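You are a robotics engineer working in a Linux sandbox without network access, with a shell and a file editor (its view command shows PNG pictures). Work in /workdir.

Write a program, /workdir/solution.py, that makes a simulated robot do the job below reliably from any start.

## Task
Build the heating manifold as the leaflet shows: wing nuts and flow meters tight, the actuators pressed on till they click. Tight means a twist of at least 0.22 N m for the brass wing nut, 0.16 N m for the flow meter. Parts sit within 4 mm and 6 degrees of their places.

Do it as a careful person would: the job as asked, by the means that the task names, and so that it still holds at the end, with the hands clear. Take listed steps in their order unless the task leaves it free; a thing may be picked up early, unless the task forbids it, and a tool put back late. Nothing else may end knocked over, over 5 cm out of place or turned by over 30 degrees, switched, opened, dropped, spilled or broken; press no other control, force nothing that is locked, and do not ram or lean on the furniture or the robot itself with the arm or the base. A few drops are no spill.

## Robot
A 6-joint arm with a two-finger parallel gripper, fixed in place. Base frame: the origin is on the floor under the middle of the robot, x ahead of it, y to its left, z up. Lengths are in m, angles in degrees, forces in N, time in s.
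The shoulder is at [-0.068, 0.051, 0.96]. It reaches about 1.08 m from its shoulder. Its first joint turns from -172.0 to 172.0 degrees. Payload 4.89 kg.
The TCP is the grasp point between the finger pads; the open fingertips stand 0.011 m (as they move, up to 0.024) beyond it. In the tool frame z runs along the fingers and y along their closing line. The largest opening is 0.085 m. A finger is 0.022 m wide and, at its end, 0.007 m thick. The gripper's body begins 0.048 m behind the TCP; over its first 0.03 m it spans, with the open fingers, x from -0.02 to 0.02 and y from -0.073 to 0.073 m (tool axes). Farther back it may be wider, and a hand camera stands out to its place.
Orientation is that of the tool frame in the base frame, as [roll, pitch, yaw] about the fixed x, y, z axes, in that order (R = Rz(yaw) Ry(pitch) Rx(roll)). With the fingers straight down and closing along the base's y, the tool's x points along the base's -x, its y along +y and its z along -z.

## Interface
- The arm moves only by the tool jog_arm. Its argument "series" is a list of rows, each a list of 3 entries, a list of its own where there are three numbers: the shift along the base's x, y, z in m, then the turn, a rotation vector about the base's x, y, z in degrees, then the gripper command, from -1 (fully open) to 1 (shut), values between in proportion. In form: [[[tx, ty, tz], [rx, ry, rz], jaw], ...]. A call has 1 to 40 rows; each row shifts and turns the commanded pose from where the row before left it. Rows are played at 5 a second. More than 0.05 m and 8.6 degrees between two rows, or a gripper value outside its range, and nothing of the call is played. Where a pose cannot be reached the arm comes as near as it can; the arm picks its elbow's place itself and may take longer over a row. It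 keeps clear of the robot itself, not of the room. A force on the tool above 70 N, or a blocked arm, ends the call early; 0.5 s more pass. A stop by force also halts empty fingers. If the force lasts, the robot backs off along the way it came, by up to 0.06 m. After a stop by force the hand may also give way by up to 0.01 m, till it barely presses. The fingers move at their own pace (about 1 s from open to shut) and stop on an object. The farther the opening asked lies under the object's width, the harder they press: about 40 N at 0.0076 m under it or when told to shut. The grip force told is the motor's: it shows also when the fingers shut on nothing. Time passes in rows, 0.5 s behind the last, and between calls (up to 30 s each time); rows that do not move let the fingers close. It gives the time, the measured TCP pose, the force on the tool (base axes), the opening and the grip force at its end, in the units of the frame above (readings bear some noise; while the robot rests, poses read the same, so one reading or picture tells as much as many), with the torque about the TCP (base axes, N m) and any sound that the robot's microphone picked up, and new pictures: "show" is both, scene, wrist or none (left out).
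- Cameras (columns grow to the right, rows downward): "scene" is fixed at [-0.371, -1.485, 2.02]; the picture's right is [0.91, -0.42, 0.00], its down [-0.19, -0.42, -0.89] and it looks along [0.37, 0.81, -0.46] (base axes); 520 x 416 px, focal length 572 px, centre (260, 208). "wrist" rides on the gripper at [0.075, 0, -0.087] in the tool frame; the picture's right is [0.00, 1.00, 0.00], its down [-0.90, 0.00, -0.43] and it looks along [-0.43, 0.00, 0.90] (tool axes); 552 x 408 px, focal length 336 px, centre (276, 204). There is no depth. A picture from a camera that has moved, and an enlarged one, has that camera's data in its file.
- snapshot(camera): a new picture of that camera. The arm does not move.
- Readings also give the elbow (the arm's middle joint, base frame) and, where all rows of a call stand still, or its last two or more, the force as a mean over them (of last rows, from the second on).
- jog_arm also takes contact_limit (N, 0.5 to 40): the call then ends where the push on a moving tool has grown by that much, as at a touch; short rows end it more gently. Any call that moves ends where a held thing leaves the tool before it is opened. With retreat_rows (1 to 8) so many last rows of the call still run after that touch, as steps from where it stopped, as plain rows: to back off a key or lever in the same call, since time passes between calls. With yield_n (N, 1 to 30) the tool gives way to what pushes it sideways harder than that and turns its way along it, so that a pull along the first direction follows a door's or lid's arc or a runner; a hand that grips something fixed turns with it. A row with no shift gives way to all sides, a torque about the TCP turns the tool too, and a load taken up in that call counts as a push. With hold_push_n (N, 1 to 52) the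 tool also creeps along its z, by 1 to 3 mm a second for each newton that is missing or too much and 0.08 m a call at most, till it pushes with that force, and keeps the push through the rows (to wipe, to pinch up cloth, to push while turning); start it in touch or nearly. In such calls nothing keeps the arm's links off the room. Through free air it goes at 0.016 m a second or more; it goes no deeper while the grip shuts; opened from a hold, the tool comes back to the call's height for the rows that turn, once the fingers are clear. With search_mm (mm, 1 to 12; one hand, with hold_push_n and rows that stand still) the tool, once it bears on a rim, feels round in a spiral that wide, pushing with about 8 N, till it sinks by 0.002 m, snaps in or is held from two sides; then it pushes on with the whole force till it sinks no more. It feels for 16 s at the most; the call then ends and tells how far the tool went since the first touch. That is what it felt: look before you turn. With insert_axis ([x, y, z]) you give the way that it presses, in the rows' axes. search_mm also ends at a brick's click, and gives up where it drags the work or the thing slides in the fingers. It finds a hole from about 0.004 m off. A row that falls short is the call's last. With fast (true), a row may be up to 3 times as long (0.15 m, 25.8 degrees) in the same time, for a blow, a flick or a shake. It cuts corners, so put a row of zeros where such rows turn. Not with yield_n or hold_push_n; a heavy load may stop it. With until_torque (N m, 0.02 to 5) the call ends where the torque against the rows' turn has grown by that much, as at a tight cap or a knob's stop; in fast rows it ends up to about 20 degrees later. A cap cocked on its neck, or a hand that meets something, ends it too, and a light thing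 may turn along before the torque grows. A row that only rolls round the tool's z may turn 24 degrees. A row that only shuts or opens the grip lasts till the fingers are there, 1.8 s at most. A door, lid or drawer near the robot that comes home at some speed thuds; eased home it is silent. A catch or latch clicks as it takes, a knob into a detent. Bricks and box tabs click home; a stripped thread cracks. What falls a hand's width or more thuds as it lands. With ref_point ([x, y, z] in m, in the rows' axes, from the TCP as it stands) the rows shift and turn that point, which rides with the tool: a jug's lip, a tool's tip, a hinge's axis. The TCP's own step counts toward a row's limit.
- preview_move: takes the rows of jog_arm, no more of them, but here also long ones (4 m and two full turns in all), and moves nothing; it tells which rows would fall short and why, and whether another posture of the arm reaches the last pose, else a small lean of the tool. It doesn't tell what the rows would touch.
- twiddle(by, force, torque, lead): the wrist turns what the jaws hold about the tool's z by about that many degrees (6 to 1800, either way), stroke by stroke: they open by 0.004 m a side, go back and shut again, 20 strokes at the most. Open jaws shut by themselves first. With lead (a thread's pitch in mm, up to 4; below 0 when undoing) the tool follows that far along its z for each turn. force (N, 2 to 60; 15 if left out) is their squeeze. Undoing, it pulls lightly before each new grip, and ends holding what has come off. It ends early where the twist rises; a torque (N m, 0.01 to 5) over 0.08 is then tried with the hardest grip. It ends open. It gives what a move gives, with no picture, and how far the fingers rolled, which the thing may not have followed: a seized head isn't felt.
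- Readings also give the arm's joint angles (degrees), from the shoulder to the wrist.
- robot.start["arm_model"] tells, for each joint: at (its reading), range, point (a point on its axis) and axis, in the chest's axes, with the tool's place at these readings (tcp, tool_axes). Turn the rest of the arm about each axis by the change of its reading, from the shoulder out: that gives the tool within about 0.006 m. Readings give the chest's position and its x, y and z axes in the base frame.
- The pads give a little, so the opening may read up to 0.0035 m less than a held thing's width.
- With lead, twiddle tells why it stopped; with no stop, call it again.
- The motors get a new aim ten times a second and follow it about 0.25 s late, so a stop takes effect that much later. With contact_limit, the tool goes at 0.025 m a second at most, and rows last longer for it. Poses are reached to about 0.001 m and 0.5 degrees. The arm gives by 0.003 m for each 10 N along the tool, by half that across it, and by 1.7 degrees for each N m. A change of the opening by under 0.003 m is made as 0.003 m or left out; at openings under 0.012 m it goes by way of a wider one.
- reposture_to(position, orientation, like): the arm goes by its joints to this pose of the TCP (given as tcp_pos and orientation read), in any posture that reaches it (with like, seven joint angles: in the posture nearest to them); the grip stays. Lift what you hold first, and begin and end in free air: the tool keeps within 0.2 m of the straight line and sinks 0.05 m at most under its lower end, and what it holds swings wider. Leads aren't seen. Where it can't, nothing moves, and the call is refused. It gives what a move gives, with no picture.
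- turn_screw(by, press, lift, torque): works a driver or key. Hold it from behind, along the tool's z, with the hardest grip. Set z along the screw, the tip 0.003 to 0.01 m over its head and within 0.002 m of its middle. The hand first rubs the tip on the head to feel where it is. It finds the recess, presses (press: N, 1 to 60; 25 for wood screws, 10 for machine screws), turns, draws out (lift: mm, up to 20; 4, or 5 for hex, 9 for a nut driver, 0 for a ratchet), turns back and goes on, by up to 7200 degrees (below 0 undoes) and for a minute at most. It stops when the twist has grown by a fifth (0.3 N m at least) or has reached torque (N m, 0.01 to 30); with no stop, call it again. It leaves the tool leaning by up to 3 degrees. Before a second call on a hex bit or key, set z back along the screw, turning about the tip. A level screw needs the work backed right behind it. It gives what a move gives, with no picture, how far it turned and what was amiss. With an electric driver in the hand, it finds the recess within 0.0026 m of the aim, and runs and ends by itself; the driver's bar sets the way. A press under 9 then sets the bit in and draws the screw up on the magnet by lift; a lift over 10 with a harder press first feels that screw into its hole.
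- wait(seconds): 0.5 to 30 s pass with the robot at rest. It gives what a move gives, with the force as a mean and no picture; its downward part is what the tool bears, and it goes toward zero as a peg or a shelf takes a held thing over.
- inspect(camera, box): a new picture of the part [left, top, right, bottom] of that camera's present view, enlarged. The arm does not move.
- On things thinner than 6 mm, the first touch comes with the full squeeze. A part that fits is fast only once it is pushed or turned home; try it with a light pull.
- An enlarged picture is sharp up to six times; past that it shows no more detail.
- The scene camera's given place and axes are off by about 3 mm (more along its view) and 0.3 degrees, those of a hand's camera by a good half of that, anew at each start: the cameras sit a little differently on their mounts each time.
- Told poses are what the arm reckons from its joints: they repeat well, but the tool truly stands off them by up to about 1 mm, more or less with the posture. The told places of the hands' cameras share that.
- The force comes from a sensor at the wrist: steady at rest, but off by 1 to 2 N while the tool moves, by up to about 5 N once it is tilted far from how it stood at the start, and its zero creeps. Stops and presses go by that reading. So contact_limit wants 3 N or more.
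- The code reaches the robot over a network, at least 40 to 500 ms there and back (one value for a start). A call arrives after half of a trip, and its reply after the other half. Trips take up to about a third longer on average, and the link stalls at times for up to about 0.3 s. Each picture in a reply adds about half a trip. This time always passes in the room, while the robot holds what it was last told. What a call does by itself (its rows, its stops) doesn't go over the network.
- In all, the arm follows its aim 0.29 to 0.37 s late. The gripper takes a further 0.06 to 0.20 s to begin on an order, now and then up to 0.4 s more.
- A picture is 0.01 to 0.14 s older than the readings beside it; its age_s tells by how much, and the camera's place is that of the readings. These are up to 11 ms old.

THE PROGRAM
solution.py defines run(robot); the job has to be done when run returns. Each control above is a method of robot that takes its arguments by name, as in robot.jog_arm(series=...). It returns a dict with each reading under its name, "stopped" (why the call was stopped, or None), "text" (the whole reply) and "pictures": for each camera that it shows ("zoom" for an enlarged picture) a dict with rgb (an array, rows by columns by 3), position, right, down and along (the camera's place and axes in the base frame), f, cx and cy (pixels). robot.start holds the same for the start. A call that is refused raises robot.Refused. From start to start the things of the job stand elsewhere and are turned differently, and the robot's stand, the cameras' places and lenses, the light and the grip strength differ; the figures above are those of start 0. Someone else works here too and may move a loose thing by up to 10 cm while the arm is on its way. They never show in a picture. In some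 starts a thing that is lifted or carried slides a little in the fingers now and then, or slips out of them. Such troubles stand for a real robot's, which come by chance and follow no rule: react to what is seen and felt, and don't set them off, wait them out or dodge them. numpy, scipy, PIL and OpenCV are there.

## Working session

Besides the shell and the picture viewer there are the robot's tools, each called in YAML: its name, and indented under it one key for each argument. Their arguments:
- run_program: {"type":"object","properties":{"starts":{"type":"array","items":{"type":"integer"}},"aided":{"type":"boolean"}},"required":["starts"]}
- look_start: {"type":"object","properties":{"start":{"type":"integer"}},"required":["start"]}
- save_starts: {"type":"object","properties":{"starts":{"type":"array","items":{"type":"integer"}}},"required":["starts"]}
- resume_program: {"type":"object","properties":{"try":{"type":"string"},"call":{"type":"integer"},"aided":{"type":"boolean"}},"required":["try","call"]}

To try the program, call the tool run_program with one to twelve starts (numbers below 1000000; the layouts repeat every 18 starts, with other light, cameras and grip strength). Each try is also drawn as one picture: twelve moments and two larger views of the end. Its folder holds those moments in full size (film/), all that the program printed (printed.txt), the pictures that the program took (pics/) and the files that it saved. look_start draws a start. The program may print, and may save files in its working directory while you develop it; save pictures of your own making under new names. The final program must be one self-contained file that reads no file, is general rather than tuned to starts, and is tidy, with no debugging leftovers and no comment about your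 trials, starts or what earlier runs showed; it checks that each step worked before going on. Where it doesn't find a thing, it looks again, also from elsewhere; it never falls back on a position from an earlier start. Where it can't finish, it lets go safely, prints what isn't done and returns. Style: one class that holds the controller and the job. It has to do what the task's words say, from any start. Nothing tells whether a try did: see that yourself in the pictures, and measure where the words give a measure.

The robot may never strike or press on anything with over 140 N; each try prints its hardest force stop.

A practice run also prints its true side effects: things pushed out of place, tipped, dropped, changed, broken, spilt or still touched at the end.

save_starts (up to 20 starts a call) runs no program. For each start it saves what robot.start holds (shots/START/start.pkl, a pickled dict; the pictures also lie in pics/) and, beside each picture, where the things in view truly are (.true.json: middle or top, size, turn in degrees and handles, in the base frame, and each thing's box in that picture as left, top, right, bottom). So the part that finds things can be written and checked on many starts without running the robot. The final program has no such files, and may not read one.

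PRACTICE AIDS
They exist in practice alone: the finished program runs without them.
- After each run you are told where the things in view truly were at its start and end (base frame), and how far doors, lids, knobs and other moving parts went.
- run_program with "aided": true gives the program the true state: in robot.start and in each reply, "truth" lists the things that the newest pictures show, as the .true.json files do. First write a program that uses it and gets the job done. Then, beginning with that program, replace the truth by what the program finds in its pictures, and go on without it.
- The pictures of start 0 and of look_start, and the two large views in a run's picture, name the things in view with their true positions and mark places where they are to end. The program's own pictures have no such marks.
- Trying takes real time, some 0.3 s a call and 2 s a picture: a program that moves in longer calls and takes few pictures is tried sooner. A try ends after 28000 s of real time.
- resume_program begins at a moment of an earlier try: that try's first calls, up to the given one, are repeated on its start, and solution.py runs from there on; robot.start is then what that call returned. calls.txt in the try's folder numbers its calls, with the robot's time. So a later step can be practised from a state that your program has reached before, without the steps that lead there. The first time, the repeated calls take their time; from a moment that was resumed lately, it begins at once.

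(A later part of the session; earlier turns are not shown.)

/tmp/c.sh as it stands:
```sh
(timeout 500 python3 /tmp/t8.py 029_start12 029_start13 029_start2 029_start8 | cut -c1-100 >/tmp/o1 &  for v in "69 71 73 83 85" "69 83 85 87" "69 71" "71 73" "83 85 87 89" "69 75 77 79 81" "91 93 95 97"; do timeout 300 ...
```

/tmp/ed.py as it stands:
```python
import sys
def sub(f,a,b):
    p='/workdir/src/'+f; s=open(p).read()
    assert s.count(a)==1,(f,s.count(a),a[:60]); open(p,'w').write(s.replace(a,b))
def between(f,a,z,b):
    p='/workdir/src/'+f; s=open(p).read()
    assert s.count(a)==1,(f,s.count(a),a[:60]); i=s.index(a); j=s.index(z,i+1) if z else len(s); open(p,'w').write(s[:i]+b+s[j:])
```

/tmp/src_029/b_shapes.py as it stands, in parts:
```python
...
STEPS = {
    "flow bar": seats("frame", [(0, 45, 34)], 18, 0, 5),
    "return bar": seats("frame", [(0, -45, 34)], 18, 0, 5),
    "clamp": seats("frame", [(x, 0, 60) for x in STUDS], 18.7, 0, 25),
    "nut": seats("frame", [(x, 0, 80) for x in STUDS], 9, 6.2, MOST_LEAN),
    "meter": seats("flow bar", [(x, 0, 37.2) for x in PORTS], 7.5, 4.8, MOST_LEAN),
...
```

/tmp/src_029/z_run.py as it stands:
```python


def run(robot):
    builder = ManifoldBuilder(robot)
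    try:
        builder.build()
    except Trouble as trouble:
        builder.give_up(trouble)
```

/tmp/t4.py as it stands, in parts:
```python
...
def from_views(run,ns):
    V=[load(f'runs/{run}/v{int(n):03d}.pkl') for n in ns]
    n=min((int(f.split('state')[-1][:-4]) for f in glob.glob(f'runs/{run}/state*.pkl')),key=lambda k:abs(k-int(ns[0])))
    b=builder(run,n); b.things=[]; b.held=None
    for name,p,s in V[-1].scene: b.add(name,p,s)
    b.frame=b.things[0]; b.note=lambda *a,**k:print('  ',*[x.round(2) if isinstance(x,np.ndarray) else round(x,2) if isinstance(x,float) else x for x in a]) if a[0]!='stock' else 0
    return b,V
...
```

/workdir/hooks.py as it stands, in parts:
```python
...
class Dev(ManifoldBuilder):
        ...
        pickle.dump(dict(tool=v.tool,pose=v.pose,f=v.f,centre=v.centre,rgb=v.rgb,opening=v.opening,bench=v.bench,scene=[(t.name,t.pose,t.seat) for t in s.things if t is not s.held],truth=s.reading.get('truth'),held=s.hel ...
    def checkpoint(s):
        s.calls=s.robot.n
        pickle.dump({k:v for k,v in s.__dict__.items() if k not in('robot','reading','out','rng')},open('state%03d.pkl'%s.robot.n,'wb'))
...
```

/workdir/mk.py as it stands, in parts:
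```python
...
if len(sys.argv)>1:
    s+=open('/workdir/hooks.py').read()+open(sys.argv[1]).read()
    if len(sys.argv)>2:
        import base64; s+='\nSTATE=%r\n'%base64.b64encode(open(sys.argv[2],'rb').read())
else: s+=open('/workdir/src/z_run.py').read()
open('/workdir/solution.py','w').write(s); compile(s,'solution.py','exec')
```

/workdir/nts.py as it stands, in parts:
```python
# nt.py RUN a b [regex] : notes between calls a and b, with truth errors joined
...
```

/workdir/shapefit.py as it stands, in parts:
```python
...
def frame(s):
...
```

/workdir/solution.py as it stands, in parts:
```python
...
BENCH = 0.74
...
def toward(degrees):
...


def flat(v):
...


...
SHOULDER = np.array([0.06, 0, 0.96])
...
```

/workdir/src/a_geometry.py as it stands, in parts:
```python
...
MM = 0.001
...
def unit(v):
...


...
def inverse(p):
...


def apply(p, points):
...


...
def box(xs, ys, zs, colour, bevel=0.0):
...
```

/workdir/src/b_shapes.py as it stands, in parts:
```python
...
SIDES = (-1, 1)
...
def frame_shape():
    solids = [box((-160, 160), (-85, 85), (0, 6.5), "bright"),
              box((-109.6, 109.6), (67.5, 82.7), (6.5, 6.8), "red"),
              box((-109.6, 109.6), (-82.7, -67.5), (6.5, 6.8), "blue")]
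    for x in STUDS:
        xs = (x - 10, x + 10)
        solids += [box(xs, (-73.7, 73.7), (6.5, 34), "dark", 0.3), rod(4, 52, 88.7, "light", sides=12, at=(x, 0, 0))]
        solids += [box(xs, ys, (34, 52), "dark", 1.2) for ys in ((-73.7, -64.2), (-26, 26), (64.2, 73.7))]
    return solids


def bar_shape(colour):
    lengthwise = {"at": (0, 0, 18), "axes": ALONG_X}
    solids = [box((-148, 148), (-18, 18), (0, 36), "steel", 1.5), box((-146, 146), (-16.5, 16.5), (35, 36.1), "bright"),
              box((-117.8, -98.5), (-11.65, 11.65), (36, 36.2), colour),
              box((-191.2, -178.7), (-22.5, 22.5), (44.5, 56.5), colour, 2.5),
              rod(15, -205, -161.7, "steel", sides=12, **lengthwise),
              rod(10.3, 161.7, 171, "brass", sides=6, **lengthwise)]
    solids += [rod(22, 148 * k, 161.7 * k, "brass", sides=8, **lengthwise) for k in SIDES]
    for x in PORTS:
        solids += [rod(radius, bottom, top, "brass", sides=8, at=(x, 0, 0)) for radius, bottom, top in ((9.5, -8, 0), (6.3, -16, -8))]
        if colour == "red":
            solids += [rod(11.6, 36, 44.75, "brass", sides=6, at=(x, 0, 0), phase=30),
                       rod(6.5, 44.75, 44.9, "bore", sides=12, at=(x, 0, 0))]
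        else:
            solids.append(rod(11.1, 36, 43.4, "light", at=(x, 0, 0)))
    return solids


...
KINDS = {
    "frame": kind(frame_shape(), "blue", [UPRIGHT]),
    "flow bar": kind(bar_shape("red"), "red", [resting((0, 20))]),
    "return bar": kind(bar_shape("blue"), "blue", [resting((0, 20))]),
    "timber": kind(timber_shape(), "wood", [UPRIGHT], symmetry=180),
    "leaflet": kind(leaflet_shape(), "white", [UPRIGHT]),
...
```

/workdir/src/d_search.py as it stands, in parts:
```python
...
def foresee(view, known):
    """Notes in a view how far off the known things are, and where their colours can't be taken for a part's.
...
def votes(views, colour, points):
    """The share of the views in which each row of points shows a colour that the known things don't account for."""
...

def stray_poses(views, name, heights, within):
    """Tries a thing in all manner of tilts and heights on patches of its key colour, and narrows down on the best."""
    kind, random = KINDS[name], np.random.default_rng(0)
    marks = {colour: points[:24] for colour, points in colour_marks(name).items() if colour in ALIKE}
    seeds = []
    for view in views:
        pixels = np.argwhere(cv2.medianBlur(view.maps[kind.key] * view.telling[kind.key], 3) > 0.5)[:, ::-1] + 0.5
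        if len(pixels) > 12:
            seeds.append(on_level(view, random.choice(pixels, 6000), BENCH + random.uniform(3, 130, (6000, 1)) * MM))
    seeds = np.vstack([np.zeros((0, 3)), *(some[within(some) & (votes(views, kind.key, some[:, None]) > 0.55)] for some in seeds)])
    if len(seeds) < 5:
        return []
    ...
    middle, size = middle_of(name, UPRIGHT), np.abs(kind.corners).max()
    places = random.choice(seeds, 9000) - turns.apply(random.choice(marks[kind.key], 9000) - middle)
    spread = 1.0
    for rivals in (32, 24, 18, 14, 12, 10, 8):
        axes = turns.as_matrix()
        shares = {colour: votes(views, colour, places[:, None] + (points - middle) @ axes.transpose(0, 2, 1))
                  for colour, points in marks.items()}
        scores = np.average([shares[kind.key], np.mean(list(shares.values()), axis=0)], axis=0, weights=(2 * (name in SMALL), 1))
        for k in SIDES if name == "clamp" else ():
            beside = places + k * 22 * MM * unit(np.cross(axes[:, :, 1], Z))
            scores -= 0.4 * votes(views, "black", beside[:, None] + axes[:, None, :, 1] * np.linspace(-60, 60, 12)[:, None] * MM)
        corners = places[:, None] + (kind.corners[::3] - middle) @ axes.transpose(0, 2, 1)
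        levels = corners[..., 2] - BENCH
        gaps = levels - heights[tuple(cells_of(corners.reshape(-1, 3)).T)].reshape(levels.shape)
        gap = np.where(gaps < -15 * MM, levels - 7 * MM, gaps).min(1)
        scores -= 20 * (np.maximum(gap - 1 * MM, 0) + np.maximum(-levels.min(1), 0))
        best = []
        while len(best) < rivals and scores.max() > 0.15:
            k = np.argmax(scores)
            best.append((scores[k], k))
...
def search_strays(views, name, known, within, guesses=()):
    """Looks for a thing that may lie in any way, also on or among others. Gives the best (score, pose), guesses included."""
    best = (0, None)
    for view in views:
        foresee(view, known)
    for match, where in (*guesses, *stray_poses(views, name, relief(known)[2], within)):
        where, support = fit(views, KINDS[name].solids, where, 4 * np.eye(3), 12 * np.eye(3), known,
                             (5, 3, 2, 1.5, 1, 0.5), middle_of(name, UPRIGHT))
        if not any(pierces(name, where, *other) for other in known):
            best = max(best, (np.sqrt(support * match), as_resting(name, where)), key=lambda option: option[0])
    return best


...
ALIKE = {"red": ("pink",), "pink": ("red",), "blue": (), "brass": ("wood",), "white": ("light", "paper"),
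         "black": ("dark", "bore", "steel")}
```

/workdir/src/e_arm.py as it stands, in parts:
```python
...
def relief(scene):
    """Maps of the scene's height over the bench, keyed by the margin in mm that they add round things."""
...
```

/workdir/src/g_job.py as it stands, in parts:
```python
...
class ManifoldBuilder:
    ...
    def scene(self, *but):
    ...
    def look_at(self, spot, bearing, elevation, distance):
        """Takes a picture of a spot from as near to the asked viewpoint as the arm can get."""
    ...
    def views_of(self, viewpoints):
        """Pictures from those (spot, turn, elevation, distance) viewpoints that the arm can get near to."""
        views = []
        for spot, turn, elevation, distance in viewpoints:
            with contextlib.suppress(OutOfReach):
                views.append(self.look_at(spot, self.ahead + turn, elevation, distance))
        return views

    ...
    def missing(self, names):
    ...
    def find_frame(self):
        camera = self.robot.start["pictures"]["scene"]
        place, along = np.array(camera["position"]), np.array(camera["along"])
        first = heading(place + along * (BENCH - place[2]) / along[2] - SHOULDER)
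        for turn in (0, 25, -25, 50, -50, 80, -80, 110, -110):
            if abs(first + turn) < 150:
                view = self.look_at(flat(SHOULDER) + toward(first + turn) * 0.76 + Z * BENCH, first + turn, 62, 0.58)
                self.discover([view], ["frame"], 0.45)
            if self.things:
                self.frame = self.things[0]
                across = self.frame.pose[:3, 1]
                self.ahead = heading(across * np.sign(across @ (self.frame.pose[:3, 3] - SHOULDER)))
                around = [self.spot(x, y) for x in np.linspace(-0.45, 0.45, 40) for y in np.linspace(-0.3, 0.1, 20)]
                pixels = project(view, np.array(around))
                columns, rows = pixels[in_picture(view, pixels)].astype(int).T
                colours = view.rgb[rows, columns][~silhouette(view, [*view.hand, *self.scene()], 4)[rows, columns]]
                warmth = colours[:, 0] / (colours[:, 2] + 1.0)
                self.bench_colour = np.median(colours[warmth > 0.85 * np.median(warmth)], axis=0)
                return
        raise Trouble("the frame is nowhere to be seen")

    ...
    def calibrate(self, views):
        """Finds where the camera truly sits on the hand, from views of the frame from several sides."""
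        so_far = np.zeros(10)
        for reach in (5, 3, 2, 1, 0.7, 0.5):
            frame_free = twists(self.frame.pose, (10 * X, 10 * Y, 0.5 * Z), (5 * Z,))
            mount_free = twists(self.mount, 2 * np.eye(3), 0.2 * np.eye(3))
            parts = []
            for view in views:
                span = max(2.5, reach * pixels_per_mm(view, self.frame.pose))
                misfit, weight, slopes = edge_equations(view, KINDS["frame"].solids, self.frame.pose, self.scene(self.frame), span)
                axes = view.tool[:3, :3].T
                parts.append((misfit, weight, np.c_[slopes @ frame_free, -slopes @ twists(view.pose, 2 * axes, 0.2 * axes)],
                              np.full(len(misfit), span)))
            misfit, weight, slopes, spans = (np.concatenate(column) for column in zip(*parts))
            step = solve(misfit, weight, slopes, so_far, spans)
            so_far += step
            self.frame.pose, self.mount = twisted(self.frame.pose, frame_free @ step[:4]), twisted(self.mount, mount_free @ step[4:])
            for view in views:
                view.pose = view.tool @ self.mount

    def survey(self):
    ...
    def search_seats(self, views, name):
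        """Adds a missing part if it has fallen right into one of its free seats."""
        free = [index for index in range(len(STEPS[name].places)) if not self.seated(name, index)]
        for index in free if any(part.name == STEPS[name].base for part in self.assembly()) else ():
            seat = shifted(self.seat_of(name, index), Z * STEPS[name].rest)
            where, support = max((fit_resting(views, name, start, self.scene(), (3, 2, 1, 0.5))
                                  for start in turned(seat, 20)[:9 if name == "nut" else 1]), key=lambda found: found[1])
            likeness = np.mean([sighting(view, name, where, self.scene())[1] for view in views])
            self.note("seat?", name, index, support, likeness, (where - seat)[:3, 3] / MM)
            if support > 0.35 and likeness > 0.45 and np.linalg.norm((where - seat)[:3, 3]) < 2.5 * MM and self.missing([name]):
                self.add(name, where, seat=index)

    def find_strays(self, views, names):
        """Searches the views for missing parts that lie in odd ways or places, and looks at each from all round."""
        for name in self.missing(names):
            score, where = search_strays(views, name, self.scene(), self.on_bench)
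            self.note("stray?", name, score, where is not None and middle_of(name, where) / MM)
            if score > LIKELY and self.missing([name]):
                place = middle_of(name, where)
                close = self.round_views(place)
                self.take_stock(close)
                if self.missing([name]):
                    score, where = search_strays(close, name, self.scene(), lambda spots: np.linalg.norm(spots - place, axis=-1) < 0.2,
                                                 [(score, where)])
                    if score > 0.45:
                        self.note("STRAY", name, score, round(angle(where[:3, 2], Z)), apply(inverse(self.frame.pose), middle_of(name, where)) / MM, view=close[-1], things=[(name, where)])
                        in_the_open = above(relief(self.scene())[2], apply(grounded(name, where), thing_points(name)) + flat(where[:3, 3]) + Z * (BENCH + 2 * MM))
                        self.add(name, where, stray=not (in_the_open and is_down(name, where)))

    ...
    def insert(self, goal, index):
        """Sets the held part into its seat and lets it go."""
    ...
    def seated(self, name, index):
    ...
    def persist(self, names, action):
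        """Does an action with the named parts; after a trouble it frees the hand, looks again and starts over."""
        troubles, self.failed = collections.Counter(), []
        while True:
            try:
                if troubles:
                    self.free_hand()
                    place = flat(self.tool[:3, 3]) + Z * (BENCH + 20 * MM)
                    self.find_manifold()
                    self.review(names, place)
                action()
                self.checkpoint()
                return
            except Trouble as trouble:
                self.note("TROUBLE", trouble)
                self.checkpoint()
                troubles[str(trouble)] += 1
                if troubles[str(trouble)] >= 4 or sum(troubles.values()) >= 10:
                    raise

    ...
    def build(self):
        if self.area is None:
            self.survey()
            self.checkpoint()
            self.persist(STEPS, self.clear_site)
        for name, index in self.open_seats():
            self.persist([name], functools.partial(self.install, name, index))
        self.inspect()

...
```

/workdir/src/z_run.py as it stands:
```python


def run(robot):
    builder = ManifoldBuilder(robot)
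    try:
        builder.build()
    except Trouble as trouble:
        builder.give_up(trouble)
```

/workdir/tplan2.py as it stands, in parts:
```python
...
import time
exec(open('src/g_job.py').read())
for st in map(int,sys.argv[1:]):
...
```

```bash
cd /workdir && export OMP_NUM_THREADS=1 OPENBLAS_NUM_THREADS=1 && sed -i 's/(0, 6.5), "bright")/(0, 6.5), "steel")/' src/b_shapes.py && cat > /tmp/e8.py <<'E'
import sys; sys.path.insert(0,'/tmp')
from ed import *
sub('b_shapes.py',''' box((-146, 146), (-16.5, 16.5), (35, 36.1), "bright"),
''','''
''')
sub('d_search.py','''"black": ("dark", "bore", "steel")}''','''"black": ("dark", "bore")}''')
between('d_search.py','''        for k in SIDES if name == "clamp" else ():''','''        corners = places''','''        if name == "clamp":
            scores -= shadowy(views, places, axes[:, :, 1], known[0][1])
''')
sub('d_search.py','''def stray_poses(views, name, heights, within):
    """Tries a thing in all manner of tilts and heights on patches of its key colour, and narrows down on the best."""
    kind, random = KINDS[name], np.random.default_rng(0)
''','''def shadowy(views, places, lines, frame):
    """How much clamps at these places and along these lines may be mere shadow: with black beside them, or along the bars."""
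    stations = places[:, None] + lines[:, None] * np.linspace(-60, 60, 12)[:, None] * MM
    aside = 22 * MM * unit(np.cross(lines, Z))[:, None]
    along_bars = (np.abs(lines @ frame[:3, 0]) > 0.92) & (np.abs(apply(inverse(frame), places)[:, 1]) < 0.11)
    return along_bars + 0.4 * sum(votes(views, "black", stations + k * aside) for k in SIDES)


def stray_poses(views, name, known, within):
    """Tries a thing in all manner of tilts and heights on patches of its key colour, and narrows down on the best.

    The first of the known things is the frame.
    """
    kind, random, heights = KINDS[name], np.random.default_rng(0), relief(known)[2]
''')
sub('d_search.py','''stray_poses(views, name, relief(known)[2], within))''','''stray_poses(views, name, known, within))''')
E
python3 /tmp/e8.py; bash /tmp/c.sh
```

```text
0.62 (array([0.3146, 0.6302, 0.8089]), 2) 2s 
0.54 (array([0.3149, 0.6303, 0.81  ]), 6) 2s 
0.62 (array([0.3149, 0.6303, 0.8091]), 2) 1s 
0.67 (array([0.3145, 0.63  , 0.8093]), 1) 1s 
0.58 (array([0.3565, 0.5595, 0.7736]), 161) 2s 
0.54 (array([0.3162, 0.6287, 0.8156]), 7) 2s 
0.52 (array([0.3618, 0.6532, 0.8181]), 175) 2s 
029_start12 [187, 189, 191, 193] missing [] 0.48 (array([-98., -19.,  61.]), 129)
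029_start12 [242, 244, 246, 248] missing [] 0.28 (array([-146.,  -93.,   63.]), 104)
029_start12 [258, 260, 262, 264] missing [] 0.48 (array([  3., -19.,  36.]), 158)
029_start12 [293, 295, 297, 299] missing [] 0.29 (array([-219., -121.,   83.]), 8)
029_start13 [60, 62, 64, 66] missing [] 0.31 (array([25.,  5., 13.]), 22)
029_start13 [76, 78, 80, 82] missing [] 0.34 (array([-154.,   69.,   78.]), 102)
029_start13 [159, 161, 163, 165] missing [] 0.4 (array([ 12., 112.,  17.]), 161)
029_start13 [175, 177, 179, 181] missing [] 0.38 (array([-165.,   79.,   59.]), 164)
029_start2 [473, 475, 477, 479] missing [] 0.42 (array([ 34., -20.,  50.]), 154)
029_start8 [2765, 2767, 2769, 2771] missing [] 0.22 (array([ 25., -21.,  55.]), 40)
029_start8 [2781, 2783, 2785, 2787] missing [] 0.48 (array([ 79., -21.,  46.]), 166)
029_start8 [2844, 2846, 2848, 2850] missing [] 0.36 (array([ 47., 222.,  34.]), 160)
029_start8 [2875, 2877, 2879, 2881] missing [] 0.3 (array([176., 311.,  52.]), 8)
```

```bash
cd /workdir && export OMP_NUM_THREADS=1 OPENBLAS_NUM_THREADS=1 && cat > /tmp/e9.py <<'E'
import sys; sys.path.insert(0,'/tmp')
from ed import *
sub('g_job.py','''                    if score > 0.45:
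''','''                    if score > (0.52 if name == "clamp" else 0.45):
''')
sub('g_job.py','''        free = [index for index in range(len(STEPS[name].places)) if not self.seated(name, index)]
''','''        for view in views:
            foresee(view, self.scene())
        free = [index for index in range(len(STEPS[name].places)) if not self.seated(name, index)]
''')
E
python3 /tmp/e9.py; cat > /tmp/t9.py <<'E'
import sys,re; sys.path.insert(0,'/tmp'); sys.path.insert(0,'/workdir')
from t4 import *
for run,vs in (('029_start12',[187,189,191,193]),('029_start12',[258,260,262,264]),('029_start2',[473,475,477,479]),('029_start17',[69,71,73]),('029_start1',[318,320,322,324])):
    b,V=from_views(run,vs); print(run,[(t.name,t.seat) for t in b.things if t.name in('clamp','nut')])
    b.things=[t for t in b.things if not(t.name in('clamp','nut') and t.seat is not None)]
    b.search_seats(V,'clamp')
E
timeout 300 python3 /tmp/t9.py
```

```text
029_start12 [('clamp', 0), ('clamp', 1), ('nut', 0)]
   seat? clamp 0 0.0 1.0 [0. 0. 0.]
   seat? clamp 1 0.44 0.7967299 [ 0.47 -0.39  0.  ]
029_start12 [('clamp', 0), ('clamp', 1), ('nut', 0)]
   seat? clamp 0 0.27 0.466699 [ 1.13 -0.06  0.  ]
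   seat? clamp 1 0.39 0.34647855 [-0.89  0.72  0.  ]
029_start2 [('clamp', 0), ('clamp', 1), ('nut', 0), ('nut', 1)]
   seat? clamp 0 0.29 0.6756427 [0.49 0.46 0.  ]
   seat? clamp 1 0.38 0.60401213 [-2.59  1.33  0.  ]
029_start17 [('nut', None), ('nut', None), ('clamp', None)]
   seat? clamp 0 0.12 0.35674012 [2.91 5.12 0.  ]
   seat? clamp 1 0.09 0.2623811 [1.88 6.3  0.  ]
029_start1 [('nut', None), ('nut', 0), ('clamp', 0), ('clamp', None)]
   seat? clamp 0 0.39 0.5354291 [0.63 0.44 0.  ]
   seat? clamp 1 0.02 1.0 [ 1.28 -0.11  0.  ]
```

```bash
cd /workdir && export OMP_NUM_THREADS=1 OPENBLAS_NUM_THREADS=1 && cat > /tmp/e10.py <<'E'
import sys; sys.path.insert(0,'/tmp')
from ed import *
sub('g_job.py','''            if support > 0.35 and likeness > 0.45 and np.linalg.norm((where - seat)[:3, 3]) < 2.5 * MM and self.missing([name]):
''','''            shows = support > (0.25 if name == "clamp" else 0.35) and likeness > 0.45
            if shows and np.linalg.norm((where - seat)[:3, 3]) < 2.5 * MM and self.missing([name]):
''')
sub('g_job.py','''        if self.area is None:
            self.survey()
            self.checkpoint()
            self.persist(STEPS, self.clear_site)
''','''        self.survey()
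        self.checkpoint()
        self.persist(STEPS, self.clear_site)
''')
sub('g_job.py','''            if abs(first + turn) < 150:
                view = self.look_at(flat(SHOULDER) + toward(first + turn) * 0.76 + Z * BENCH, first + turn, 62, 0.58)
''','''            with contextlib.suppress(OutOfReach):
                view = self.look_at(flat(SHOULDER) + toward(first + turn) * 0.76 + Z * BENCH, first + turn, 62, 0.58)
''')
sub('z_run.py','except Trouble as trouble','except Exception as trouble')
E
python3 /tmp/e10.py
python3 - <<'E'
s=open('/workdir/hooks.py').read()
s=s.replace("    def checkpoint(s):","""    def survey(s):
        if s.area is None: super().survey()
    def clear_site(s):
        if 'STATE' not in globals(): super().clear_site()
    def checkpoint(s):""")
open('/workdir/hooks.py','w').write(s)
open('/workdir/mk.py','w').write('''# mk.py [body.py [state]] -> solution.py ; body files add dev hooks and define run(); no argument: the final file
import sys,glob,ast
s=''.join(open(f).read() for f in sorted(glob.glob('/workdir/src/[a-y]_*.py')))
if len(sys.argv)>1:
    s+=open('/workdir/hooks.py').read()+open(sys.argv[1]).read()
    if len(sys.argv)>2:
        import base64; s+='\\nSTATE=%r\\n'%base64.b64encode(open(sys.argv[2],'rb').read())
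else:
    s+=open('/workdir/src/z_run.py').read()
    gone={k for n in ast.walk(ast.parse(s)) if isinstance(n,ast.Expr) and isinstance(n.value,ast.Call) and getattr(n.value.func,'attr','') in('note','checkpoint') for k in range(n.lineno,n.end_lineno+1)}
    s=''.join(l for k,l in enumerate(s.splitlines(True),1) if k not in gone)
open('/workdir/solution.py','w').write(s); compile(s,'solution.py','exec')
''')
E
python3 mk.py && wc solution.py && grep -n "note\|checkpoint" solution.py; python3 -m pyflakes solution.py 2>&1 | head; awk 'length>130' solution.py | wc -l; python3 mk.py body.py; for t in 029_start13:51:"return bar" ; do :; done
```

```text
  2087  13776 108966 solution.py
python3.13: No module named pyflakes
19
```

run_program:
  starts: [26,27,29,30,31,32,33,35]
  aided: true

```text
start 26: the program ran to its end; ended at 1811 s after 730 calls; force stops 0; side effects: none; picture: runs/030_start26/film.png
truly, at the start (base frame, m): manifold frame middle [0.576, 0.576, 0.785], turned -45.0 degrees; flow bar middle [0.434, 0.408, 0.78], turned -47.0 degrees; return bar middle [0.491, 0.461, 0.78], turned -47.0 degrees; bar clamp middle [0.62, 0.174, 0.75], turned -137.0 degrees; bar clamp middle [0.753, 0.19, 0.75], turned 152.0 degrees; lock ring middle [0.268, 0.602, 0.747], turned 150.0 degrees; lock ring middle [0.294, 0.731, 0.747], turned 84.0 degrees; lock ring middle [0.313, 0.665, 0.747], turned -159.0 degrees; lock ring middle [0.275, 0.806, 0.747], turned -128.0 degrees; brass wing nut middle [0.649, 0.264, 0.748], turned 88.0 degrees; brass wing nut middle [0.745, 0.293, 0.748], turned 101.0 degrees; flow meter middle [0.362, 0.691, 0.752], turned -52.0 degrees; valve actuator middle [0.777, 0.371, 0.761], turned 66.0 degrees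; flow meter middle [0.365, 0.746, 0.751], turned -145.0 degrees; valve actuator middle [0.893, 0.433, 0.761], turned 73.0 degrees; flow meter middle [0.197, 0.878, 0.752], turned 79.0 degrees
truly, at the end (base frame, m): manifold frame middle [0.577, 0.576, 0.785], turned -45.0 degrees; flow bar middle [0.595, 0.621, 0.794], turned -45.0 degrees; return bar middle [0.532, 0.557, 0.794], turned -45.0 degrees; bar clamp middle [0.481, 0.673, 0.809], turned 135.0 degrees; bar clamp middle [0.672, 0.48, 0.809], turned -45.0 degrees; lock ring middle [0.66, 0.555, 0.843], turned 105.0 degrees; lock ring middle [0.589, 0.626, 0.843], turned 45.0 degrees; lock ring middle [0.624, 0.591, 0.843], turned 158.0 degrees; lock ring middle [0.554, 0.662, 0.843], turned -172.0 degrees; brass wing nut middle [0.481, 0.672, 0.83], turned 13.0 degrees; brass wing nut middle [0.672, 0.481, 0.83], turned -81.0 degrees; flow meter middle [0.624, 0.591, 0.843], turned -117.0 degrees; valve actuator middle [0.526, 0.563, 0.838], turned 20.0 degrees; flow meter middle [0.66, 0.555, 0.843], turned -56.0 degrees; valve actuator middle [0.597, 0.492, 0.838], turned 1.0 degrees; flow meter middle [0.589, 0.626, 0.843], turned -93.0 degrees
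DONE

start 27: the program ran to its end; ended at 1644 s after 730 calls; force stops 0; side effects: none; picture: runs/030_start27/film.png
truly, at the start (base frame, m): manifold frame middle [0.521, 0.588, 0.785], turned -49.0 degrees; flow bar middle [0.353, 0.433, 0.78], turned -45.0 degrees; return bar middle [0.408, 0.489, 0.78], turned -45.0 degrees; bar clamp middle [0.702, 0.295, 0.75], turned 1.0 degrees; bar clamp middle [0.534, 0.261, 0.75], turned -74.0 degrees; lock ring middle [0.197, 0.608, 0.747], turned 59.0 degrees; lock ring middle [0.394, 0.831, 0.747], turned -46.0 degrees; valve actuator middle [0.698, 0.093, 0.761], turned -129.0 degrees; flow meter middle [0.295, 0.679, 0.752], turned -163.0 degrees; valve actuator middle [0.764, 0.576, 0.761], turned 111.0 degrees; flow meter middle [0.19, 0.714, 0.752], turned 22.0 degrees; valve actuator middle [0.616, 0.357, 0.761], turned 133.0 degrees; flow meter middle [0.294, 0.773, 0.754], turned -113.0 degrees; valve actuator middle [0.723, 0.49, 0.761], turned -132.0 degrees; timber rest middle [0.392, 0.449, 0.75], turned -45.0 degrees; meter holder middle [0.243, 0.856, 0.747], turned -25.0 degrees
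truly, at the end (base frame, m): manifold frame middle [0.521, 0.588, 0.785], turned -49.0 degrees; flow bar middle [0.545, 0.631, 0.794], turned -49.0 degrees; return bar middle [0.476, 0.573, 0.794], turned -49.0 degrees; bar clamp middle [0.432, 0.691, 0.809], turned -49.0 degrees; bar clamp middle [0.61, 0.486, 0.809], turned 131.0 degrees; lock ring middle [0.572, 0.598, 0.843], turned 12.0 degrees; lock ring middle [0.605, 0.561, 0.843], turned -8.0 degrees; lock ring middle [0.539, 0.636, 0.843], turned 148.0 degrees; lock ring middle [0.506, 0.674, 0.843], turned -95.0 degrees; brass wing nut middle [0.433, 0.69, 0.83], turned 0.0 degrees; brass wing nut middle [0.61, 0.486, 0.83], turned 103.0 degrees; flow meter middle [0.605, 0.561, 0.843], turned 148.0 degrees; valve actuator middle [0.438, 0.617, 0.838], turned 96.0 degrees; flow meter middle [0.539, 0.637, 0.843], turned -156.0 degrees; valve actuator middle [0.536, 0.504, 0.838], turned -56.0 degrees; flow meter middle [0.506, 0.674, 0.843], turned -106.0 degrees
DONE

start 29: the program ran to its end; ended at 2114 s after 876 calls; force stops 0; side effects: none; picture: runs/030_start29/film.png
truly, at the start (base frame, m): manifold frame middle [0.473, 0.575, 0.785], turned -47.0 degrees; flow bar middle [0.28, 0.466, 0.78], turned -45.0 degrees; return bar middle [0.335, 0.521, 0.78], turned -45.0 degrees; bar clamp middle [0.507, 0.294, 0.75], turned -40.0 degrees; bar clamp middle [0.536, 0.203, 0.75], turned 127.0 degrees; lock ring middle [0.335, 0.853, 0.747], turned -167.0 degrees; lock ring middle [0.051, 0.79, 0.747], turned -84.0 degrees; lock ring middle [0.249, 0.905, 0.747], turned 23.0 degrees; brass wing nut middle [0.669, 0.195, 0.748], turned -74.0 degrees; brass wing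 nut middle [0.627, 0.092, 0.748], turned -117.0 degrees; flow meter middle [0.312, 0.712, 0.752], turned -78.0 degrees; valve actuator middle [0.805, 0.442, 0.761], turned 19.0 degrees; flow meter middle [0.036, 0.696, 0.751], turned -71.0 degrees; valve actuator middle [0.723, 0.473, 0.761], turned 63.0 degrees; flow meter middle [0.059, 0.873, 0.752], turned -159.0 degrees; valve actuator middle [0.625, 0.402, 0.761], turned 81.0 degrees
truly, at the end (base frame, m): manifold frame middle [0.473, 0.575, 0.785], turned -47.0 degrees; flow bar middle [0.494, 0.618, 0.794], turned -47.0 degrees; return bar middle [0.428, 0.558, 0.794], turned -47.0 degrees; bar clamp middle [0.381, 0.675, 0.809], turned 133.0 degrees; bar clamp middle [0.565, 0.477, 0.809], turned -47.0 degrees; lock ring middle [0.523, 0.588, 0.843], turned -147.0 degrees; lock ring middle [0.454, 0.661, 0.843], turned 164.0 degrees; lock ring middle [0.488, 0.625, 0.843], turned -135.0 degrees; lock ring middle [0.556, 0.551, 0.843], turned -15.0 degrees; brass wing nut middle [0.381, 0.674, 0.83], turned 0.0 degrees; brass wing nut middle [0.565, 0.476, 0.83], turned 152.0 degrees; flow meter middle [0.557, 0.551, 0.843], turned -105.0 degrees; valve actuator middle [0.491, 0.49, 0.838], turned 109.0 degrees; flow meter middle [0.489, 0.624, 0.843], turned -103.0 degrees; valve actuator middle [0.389, 0.6, 0.838], turned 126.0 degrees; flow meter middle [0.455, 0.66, 0.843], turned -149.0 degrees
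DONE

start 30: the program ran to its end; ended at 1433 s after 615 calls; force stops 0; side effects: none; picture: runs/030_start30/film.png
truly, at the start (base frame, m): manifold frame middle [0.632, 0.431, 0.785], turned -44.0 degrees; flow bar middle [0.473, 0.254, 0.78], turned -36.0 degrees; return bar middle [0.519, 0.317, 0.78], turned -36.0 degrees; bar clamp middle [0.653, 0.118, 0.75], turned 134.0 degrees; bar clamp middle [0.718, 0.092, 0.75], turned -47.0 degrees; lock ring middle [0.215, 0.624, 0.747], turned 39.0 degrees; lock ring middle [0.239, 0.702, 0.747], turned -58.0 degrees; lock ring middle [0.502, 0.729, 0.747], turned 156.0 degrees; brass wing nut middle [0.702, -0.001, 0.748], turned -121.0 degrees; brass wing nut middle [0.777, 0.237, 0.748], turned 58.0 degrees; flow meter middle [0.278, 0.597, 0.752], turned 128.0 degrees; valve actuator middle [0.894, 0.104, 0.761], turned 98.0 degrees; flow meter middle [0.317, 0.472, 0.752], turned -47.0 degrees; valve actuator middle [1.035, 0.199, 0.761], turned -103.0 degrees; flow meter middle [0.241, 0.539, 0.752], turned 34.0 degrees; valve actuator middle [0.837, 0.297, 0.761], turned 129.0 degrees
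truly, at the end (base frame, m): manifold frame middle [0.632, 0.431, 0.785], turned -44.0 degrees; flow bar middle [0.651, 0.476, 0.794], turned -44.0 degrees; return bar middle [0.587, 0.412, 0.794], turned -44.0 degrees; bar clamp middle [0.535, 0.526, 0.809], turned -45.0 degrees; bar clamp middle [0.729, 0.338, 0.809], turned 136.0 degrees; lock ring middle [0.681, 0.446, 0.843], turned -113.0 degrees; lock ring middle [0.717, 0.412, 0.843], turned 0.0 degrees; lock ring middle [0.61, 0.516, 0.843], turned -94.0 degrees; lock ring middle [0.646, 0.481, 0.843], turned 114.0 degrees; brass wing nut middle [0.535, 0.525, 0.83], turned -72.0 degrees; brass wing nut middle [0.729, 0.338, 0.83], turned -33.0 degrees; flow meter middle [0.717, 0.412, 0.843], turned -103.0 degrees; valve actuator middle [0.546, 0.452, 0.838], turned 121.0 degrees; flow meter middle [0.681, 0.446, 0.843], turned -131.0 degrees; valve actuator middle [0.618, 0.383, 0.838], turned -74.0 degrees; flow meter middle [0.609, 0.516, 0.843], turned 109.0 degrees
DONE

start 31: the program ran to its end; ended at 1346 s after 589 calls; force stops 0; side effects: none; picture: runs/030_start31/film.png
truly, at the start (base frame, m): manifold frame middle [0.456, 0.564, 0.785], turned 137.0 degrees; flow bar middle [0.323, 0.373, 0.78], turned -42.0 degrees; return bar middle [0.375, 0.431, 0.78], turned -42.0 degrees; bar clamp middle [0.639, 0.294, 0.75], turned -139.0 degrees; bar clamp middle [0.608, 0.206, 0.75], turned 34.0 degrees; lock ring middle [-0.008, 0.791, 0.747], turned -54.0 degrees; lock ring middle [0.085, 0.672, 0.747], turned 100.0 degrees; lock ring middle [0.349, 0.912, 0.747], turned -7.0 degrees; lock ring middle [0.161, 0.688, 0.747], turned -114.0 degrees; brass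 wing nut middle [0.705, 0.117, 0.748], turned 90.0 degrees; brass wing nut middle [0.85, 0.302, 0.748], turned 109.0 degrees; flow meter middle [0.418, 0.87, 0.752], turned -1.0 degrees; valve actuator middle [0.756, 0.368, 0.761], turned -147.0 degrees; flow meter middle [0.295, 0.836, 0.752], turned -56.0 degrees; valve actuator middle [0.752, 0.223, 0.761], turned -92.0 degrees; flow meter middle [0.352, 0.797, 0.752], turned 148.0 degrees
truly, at the end (base frame, m): manifold frame middle [0.456, 0.564, 0.785], turned 137.0 degrees; flow bar middle [0.44, 0.518, 0.794], turned 137.0 degrees; return bar middle [0.5, 0.584, 0.794], turned 137.0 degrees; bar clamp middle [0.556, 0.471, 0.809], turned -44.0 degrees; bar clamp middle [0.359, 0.655, 0.809], turned -43.0 degrees; lock ring middle [0.409, 0.547, 0.843], turned 76.0 degrees; lock ring middle [0.483, 0.479, 0.843], turned -115.0 degrees; lock ring middle [0.372, 0.581, 0.843], turned -119.0 degrees; lock ring middle [0.446, 0.513, 0.843], turned 26.0 degrees; valve actuator middle [0.756, 0.368, 0.761], turned -147.0 degrees; valve actuator middle [0.543, 0.545, 0.838], turned -58.0 degrees; valve actuator middle [0.506, 0.579, 0.838], turned 122.0 degrees; valve actuator middle [0.626, 0.404, 0.761], turned 19.0 degrees; pipe clip carton middle [1.054, 0.417, 0.785], turned -38.0 degrees; manifold leaflet middle [0.669, 0.707, 0.873], turned -51.0 degrees; timber rest middle [0.362, 0.391, 0.75], turned -42.0 degrees
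EXC Trouble('the actuator is not where it was')

start 32: the program ran to its end; ended at 1826 s after 829 calls; force stops 0; side effects: none; picture: runs/030_start32/film.png
truly, at the start (base frame, m): manifold frame middle [0.612, 0.476, 0.785], turned 135.0 degrees; flow bar middle [0.443, 0.343, 0.78], turned -48.0 degrees; return bar middle [0.501, 0.395, 0.78], turned -48.0 degrees; bar clamp middle [0.716, 0.204, 0.75], turned 48.0 degrees; bar clamp middle [0.693, 0.083, 0.75], turned -147.0 degrees; lock ring middle [0.37, 0.659, 0.747], turned -77.0 degrees; lock ring middle [0.202, 0.575, 0.747], turned -140.0 degrees; valve actuator middle [0.875, 0.386, 0.761], turned 132.0 degrees; flow meter middle [0.525, 0.737, 0.752], turned 45.0 degrees; valve actuator middle [0.811, 0.114, 0.761], turned 65.0 degrees; flow meter middle [0.443, 0.903, 0.752], turned -47.0 degrees; valve actuator middle [0.858, 0.275, 0.761], turned 67.0 degrees; flow meter middle [0.237, 0.778, 0.752], turned 108.0 degrees; valve actuator middle [0.955, 0.413, 0.761], turned -103.0 degrees; timber rest middle [0.483, 0.356, 0.75], turned -48.0 degrees
truly, at the end (base frame, m): manifold frame middle [0.612, 0.476, 0.785], turned 135.0 degrees; flow bar middle [0.592, 0.432, 0.794], turned 135.0 degrees; return bar middle [0.655, 0.495, 0.794], turned 135.0 degrees; bar clamp middle [0.517, 0.572, 0.809], turned -45.0 degrees; bar clamp middle [0.707, 0.38, 0.809], turned -45.0 degrees; lock ring middle [0.633, 0.391, 0.843], turned 71.0 degrees; lock ring middle [0.597, 0.427, 0.843], turned -1.0 degrees; lock ring middle [0.563, 0.463, 0.843], turned 21.0 degrees; lock ring middle [0.528, 0.498, 0.843], turned 130.0 degrees; brass wing nut middle [0.707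, 0.38, 0.83], turned 106.0 degrees; brass wing nut middle [0.516, 0.571, 0.83], turned 168.0 degrees; flow meter middle [0.527, 0.497, 0.843], turned 174.0 degrees; valve actuator middle [0.59, 0.56, 0.838], turned 104.0 degrees; flow meter middle [0.563, 0.462, 0.843], turned 105.0 degrees; valve actuator middle [0.696, 0.454, 0.838], turned -60.0 degrees; flow meter middle [0.634, 0.391, 0.843], turned -136.0 degrees
DONE

start 33: the program ran to its end; ended at 2143 s after 825 calls; force stops 0; side effects: none; picture: runs/030_start33/film.png
truly, at the start (base frame, m): manifold frame middle [0.47, 0.612, 0.785], turned -45.0 degrees; flow bar middle [0.301, 0.457, 0.78], turned -44.0 degrees; return bar middle [0.356, 0.513, 0.78], turned -44.0 degrees; bar clamp middle [0.652, 0.612, 0.75], turned -139.0 degrees; bar clamp middle [0.522, 0.303, 0.75], turned -57.0 degrees; lock ring middle [0.087, 0.768, 0.747], turned 153.0 degrees; lock ring middle [0.116, 0.823, 0.747], turned 124.0 degrees; lock ring middle [0.152, 0.756, 0.747], turned -56.0 degrees; lock ring middle [0.398, 0.932, 0.747], turned 52.0 degrees; brass wing nut middle [0.807, 0.495, 0.748], turned 65.0 degrees; brass wing nut middle [0.905, 0.507, 0.748], turned 93.0 degrees; valve actuator middle [0.682, 0.468, 0.761], turned -6.0 degrees; valve actuator middle [0.662, 0.295, 0.761], turned -149.0 degrees; flow meter middle [0.43, 0.828, 0.752], turned -77.0 degrees; valve actuator middle [0.585, 0.26, 0.761], turned 42.0 degrees; valve actuator middle [0.733, 0.337, 0.761], turned 112.0 degrees
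truly, at the end (base frame, m): manifold frame middle [0.47, 0.612, 0.785], turned -45.0 degrees; flow bar middle [0.49, 0.656, 0.794], turned -45.0 degrees; return bar middle [0.425, 0.593, 0.794], turned -45.0 degrees; bar clamp middle [0.565, 0.517, 0.809], turned 134.0 degrees; bar clamp middle [0.375, 0.709, 0.809], turned 135.0 degrees; lock ring middle [0.449, 0.698, 0.843], turned 116.0 degrees; lock ring middle [0.519, 0.626, 0.843], turned 88.0 degrees; lock ring middle [0.484, 0.662, 0.843], turned -105.0 degrees; lock ring middle [0.554, 0.591, 0.843], turned 81.0 degrees; brass wing nut middle [0.375, 0.707, 0.83], turned 153.0 degrees; brass wing nut middle [0.566, 0.516, 0.83], turned -28.0 degrees; flow meter middle [0.52, 0.626, 0.843], turned -115.0 degrees; valve actuator middle [0.49, 0.528, 0.838], turned -68.0 degrees; flow meter middle [0.449, 0.697, 0.843], turned -104.0 degrees; valve actuator middle [0.455, 0.564, 0.838], turned -58.0 degrees; flow meter middle [0.555, 0.591, 0.843], turned -43.0 degrees
DONE

start 35: the program ran to its end; ended at 1518 s after 673 calls; force stops 0; side effects: none; picture: runs/030_start35/film.png
truly, at the start (base frame, m): manifold frame middle [0.435, 0.576, 0.785], turned -45.0 degrees; flow bar middle [0.282, 0.434, 0.78], turned -45.0 degrees; return bar middle [0.337, 0.489, 0.78], turned -45.0 degrees; bar clamp middle [0.445, 0.209, 0.75], turned 36.0 degrees; bar clamp middle [0.594, 0.259, 0.75], turned -44.0 degrees; lock ring middle [0.35, 0.788, 0.747], turned -116.0 degrees; lock ring middle [0.056, 0.911, 0.747], turned -59.0 degrees; lock ring middle [0.218, 0.697, 0.747], turned -112.0 degrees; lock ring middle [-0.007, 0.681, 0.747], turned 116.0 degrees; brass wing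 nut middle [0.711, 0.366, 0.748], turned 151.0 degrees; brass wing nut middle [0.495, 0.31, 0.748], turned 142.0 degrees; flow meter middle [0.369, 0.918, 0.752], turned 98.0 degrees; valve actuator middle [0.644, 0.412, 0.761], turned 113.0 degrees; flow meter middle [0.431, 0.76, 0.752], turned 151.0 degrees; valve actuator middle [0.662, 0.536, 0.761], turned -28.0 degrees; flow meter middle [0.132, 0.634, 0.752], turned -176.0 degrees
truly, at the end (base frame, m): manifold frame middle [0.435, 0.576, 0.785], turned -45.0 degrees; flow bar middle [0.455, 0.621, 0.794], turned -45.0 degrees; return bar middle [0.391, 0.558, 0.794], turned -45.0 degrees; bar clamp middle [0.339, 0.672, 0.809], turned -45.0 degrees; bar clamp middle [0.531, 0.483, 0.809], turned 135.0 degrees; lock ring middle [0.485, 0.592, 0.843], turned -98.0 degrees; lock ring middle [0.414, 0.661, 0.843], turned -109.0 degrees; lock ring middle [0.45, 0.627, 0.843], turned -155.0 degrees; lock ring middle [0.52, 0.556, 0.843], turned 66.0 degrees; brass wing nut middle [0.339, 0.672, 0.83], turned -5.0 degrees; brass wing nut middle [0.531, 0.481, 0.83], turned 154.0 degrees; flow meter middle [0.52, 0.556, 0.843], turned 137.0 degrees; valve actuator middle [0.42, 0.528, 0.838], turned -107.0 degrees; flow meter middle [0.485, 0.591, 0.843], turned -118.0 degrees; valve actuator middle [0.385, 0.564, 0.838], turned -64.0 degrees; flow meter middle [0.414, 0.662, 0.843], turned 140.0 degrees
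DONE
```

```bash
cd /workdir; for s in 26 27 29 30 31 32 33 35; do echo "== $s"; grep -o "[0-9]* t[0-9]* \(TROUBLE\|AGAIN\|STRAY\|plan.*\(ROUGH\|STOPOVER\)\|aside\).*" runs/030_start$s/notes.txt | cut -c1-110; done
```

```text
== 26
171 t425 plan nut 1 nut STOPOVER 0 2.43
176 t436 TROUBLE the fingers met something by the nut
183 t452 plan nut 1 nut STOPOVER 15 5.04
309 t776 plan meter 1 meter STOPOVER 0 0.00
325 t822 TROUBLE the meter is not where it was
380 t962 plan meter 2 meter STOPOVER 10 2.20
440 t1123 plan meter 3 meter STOPOVER 18 2.61
589 t1491 TROUBLE the actuator has left the hand
641 t1608 plan actuator 3 actuator STOPOVER 15 0.22
655 t1647 TROUBLE the actuator is not where it was
669 t1678 TROUBLE the arm stopped in row 10: the held thing left the tool; the commanded pose is now the measu
676 t1691 plan actuator 3 actuator STOPOVER 37 5.27
696 t1741 TROUBLE the arm stopped in row 13: the held thing left the tool; the commanded pose is now the measu
== 27
145 t352 plan nut 1 nut STOPOVER 22 10.47
159 t386 plan nut 1 nut ROUGH 28 1.35
175 t432 plan nut 1 nut STOPOVER 45 5.72
447 t1031 plan meter 3 meter STOPOVER 24 11.34
467 t1075 TROUBLE the meter has left the hand
480 t1101 TROUBLE the meter has left the hand
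487 t1115 plan meter 3 meter STOPOVER 8 9.48
639 t1457 TROUBLE the arm stopped in row 9: the held thing left the tool; the commanded pose is now the measur
690 t1558 plan actuator 3 actuator STOPOVER 0 0.00
== 29
160 t385 TROUBLE the nut has left the hand
171 t404 plan nut 1 nut STOPOVER 15 11.65
173 t413 plan nut 1 actuator STOPOVER 0 0.30
180 t440 TROUBLE the arm stopped in row 33: the held thing left the tool; the commanded pose is now the measur
187 t455 plan nut 1 actuator STOPOVER 0 0.00
200 t483 plan nut 1 nut ROUGH 28 2.11
216 t531 plan nut 1 actuator STOPOVER 0 0.00
224 t556 TROUBLE the arm stopped in row 8: the held thing left the tool; the commanded pose is now the measure
231 t572 plan nut 1 nut ROUGH 25 0.73
248 t616 plan nut 1 nut ROUGH 18 3.08
264 t663 plan nut 1 nut ROUGH 26 0.69
280 t714 plan nut 1 nut STOPOVER 0 1.92
292 t739 TROUBLE no nut got to its seat
301 t759 plan nut 1 nut ROUGH 6 1.08
318 t815 plan nut 1 nut STOPOVER 45 5.72
526 t1328 plan meter 3 meter STOPOVER 18 1.22
528 t1334 TROUBLE the meter is not where it was
563 t1409 STRAY meter 0.74 98 [-212.7  -30.5   10.9]
563 t1409 plan meter 3 meter ROUGH 25 1.34
570 t1433 TROUBLE the meter has left the hand
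605 t1506 plan meter 3 meter STOPOVER 8 0.54
756 t1853 TROUBLE the arm stopped in row 1: the held thing left the tool; the commanded pose is now the measur
809 t1956 plan actuator 3 actuator STOPOVER 0 0.00
828 t2003 TROUBLE the arm stopped in row 8: the held thing left the tool; the commanded pose is now the measur
835 t2016 plan actuator 3 actuator ROUGH 27 0.65
== 30
209 t446 TROUBLE the nut has left the hand
576 t1344 plan actuator 3 actuator STOPOVER 0 0.00
== 31
154 t378 plan nut 1 nut STOPOVER 8 1.88
362 t889 plan meter 3 meter STOPOVER 15 0.22
498 t1175 TROUBLE the actuator is not where it was
530 t1234 TROUBLE the actuator is not where it was
562 t1294 TROUBLE the actuator is not where it was
571 t1311 TROUBLE the actuator is not where it was
580 t1328 TROUBLE the actuator is not where it was
589 t1345 TROUBLE the actuator is not where it was
== 32
157 t407 plan nut 1 nut STOPOVER 8 2.07
318 t835 plan meter 2 meter STOPOVER 0 0.00
402 t974 AGAIN meter
471 t1062 AGAIN meter
539 t1148 AGAIN meter
540 t1150 TROUBLE the meter did not go into its seat
610 t1304 plan meter 3 meter STOPOVER 38 1.57
== 33
88 t218 plan nut 0 nut STOPOVER 0 2.13
94 t236 TROUBLE the fingers missed the nut
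101 t251 plan nut 0 nut STOPOVER 23 1.78
116 t291 plan nut 0 nut STOPOVER 0 9.00
118 t302 plan nut 0 actuator STOPOVER 0 0.00
131 t337 plan nut 0 actuator STOPOVER 0 0.00
144 t370 plan nut 0 actuator STOPOVER 0 0.00
156 t402 plan nut 0 actuator STOPOVER 0 0.00
168 t434 TROUBLE no nut got to its seat
175 t452 plan nut 0 nut STOPOVER 37 6.05
194 t502 plan nut 0 nut STOPOVER 45 6.02
284 t732 plan nut 1 nut ROUGH 38 2.48
319 t829 plan nut 1 nut ROUGH 29 2.20
337 t881 plan nut 1 nut STOPOVER 8 1.88
339 t889 plan nut 1 nut STOPOVER 0 1.92
353 t921 plan nut 1 nut ROUGH 14 2.80
358 t948 TROUBLE the fingers missed the nut
367 t968 plan nut 1 nut ROUGH 13 1.96
384 t1023 plan nut 1 nut STOPOVER 45 5.72
602 t1603 plan meter 3 meter STOPOVER 8 0.06
616 t1643 TROUBLE the meter is not where it was
== 35
100 t211 TROUBLE the nut has left the hand
187 t415 plan nut 1 nut STOPOVER 45 7.79
356 t835 plan meter 2 meter STOPOVER 15 0.22
418 t982 plan meter 3 meter STOPOVER 23 0.50
625 t1420 plan actuator 3 actuator STOPOVER 0 0.00
640 t1456 TROUBLE the actuator is not where it was
```

```bash
cd /workdir && python3 nts.py 030_start31 490 545 | cut -c1-200; python3 nts.py 030_start31 562 590 'hover|plan|found' | cut -c1-200; ls runs/030_start31/o49*.png runs/030_start31/o5*.png
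```

```text
-0.3,0.8:0.7 493 in ring
496 confirm ring 0.96 0.95609933 0.58 T ring [-0.7 1.1 0.9]
496 plan actuator 0 actuator final 45 2.00
498 hover actuator 0.46 1.00 0.39995894 [-0.2 0.6 0. ] 0.51 T actuator [0.4 1.3 -0.5]
498 TROUBLE the actuator is not where it was
501 base 0.54 [-0.3 0.2 -0. ] -0.19 T frame [-2.2 2.3 0.6]
stock actuator 0.66 0.8538117 | stock actuator 0.72 0.8928321 | stock actuator 0.61 0.801176 | 505 found carton 0.45 [1072. 403.5]
505 found actuator 0.64 [756.1 366.7]
505 plan actuator 0 actuator final 45 2.00
507 hover actuator 0.67 1.00 0.5242928 [0.3 0.4 0. ] -0.48 T actuator [-0.2 1. -0.5]
509 taken actuator 0.49 [0.6 -0.4 -0. ] T actuator [0.3 0.9 0.5]
513 inhand actuator 0.51 [0. 0.1 0. ] T actuator [-0.4 0.9 -0.6]
513 base 0.57 [-0.3 0.2 -0. ] 0.32 T frame [-1.9 2.1 0.6]
3.9,2.5:6.6 0.1,-0.1:-0.1 522 in actuator
526 cap [0.5 0.1 0.9]
527 pressed 52 [0.1 0.5 -0.6] snap True
528 plan actuator 1 actuator final 45 2.00
530 hover actuator 0.45 1.00 0.37637046 [-0.3 0.4 0. ] 0.30 T actuator [0.2 1.1 -0.5]
530 TROUBLE the actuator is not where it was
533 base 0.49 [0.3 0.3 -0. ] -0.28 T frame [-1.5 2.3 0.6]
stock actuator 0.63 0.85886616 | stock actuator 0.62 0.7758421 | 537 found actuator 0.63 [755.7 366.7]
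537 plan actuator 1 actuator final 30 2.22
539 hover actuator 0.60 1.00 0.5077606 [0.8 0.2 0. ] 0.08 T actuator [-1.1 1.1 -0.5]
541 taken actuator 0.62 [-0. -0.3 -0. ] T actuator [0.2 1.2 0.5]
545 inhand actuator 0.53 [0.5 -0. 1.5] T actuator [36.5 -32.6 -31.2]
545 base 0.40 [0.4 0.2 -0. ] 0.02 T frame [-1.8 2.1 0.6]
562 hover actuator 0.45 1.00 0.29269618 [-0.1 0.1 0. ] 0.14 T actuator [0.3 1.3 -0.5]
stock actuator 0.63 0.82702035 | 569 found actuator 0.62 [755.9 366.6]
569 plan actuator 2 actuator final 30 2.22
571 hover actuator 0.54 1.00 0.42117763 [-0.3 0.3 0. ] 0.52 T actuator [0.3 1.3 -0.5]
stock actuator 0.63 0.8658177 | 578 found actuator 0.61 [755.7 366.7]
578 plan actuator 2 actuator final 39 2.80
580 hover actuator 0.52 1.00 0.33225554 [0.3 0.1 0. ] 0.15 T actuator [-0.1 1.3 -0.5]
stock actuator 0.70 0.8559446 | 587 found actuator 0.61 [755.9 366.2]
587 plan actuator 2 actuator final 39 2.80
589 hover actuator 0.48 1.00 0.3360453 [-1. 1.7 0. ] 2.50 T actuator [0.4 1.1 -0.5]
runs/030_start31/o496.png
runs/030_start31/o498.png
runs/030_start31/o507.png
runs/030_start31/o509.png
runs/030_start31/o513.png
runs/030_start31/o530.png
runs/030_start31/o539.png
runs/030_start31/o541.png
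runs/030_start31/o545.png
runs/030_start31/o562.png
runs/030_start31/o571.png
runs/030_start31/o580.png
runs/030_start31/o589.png
```

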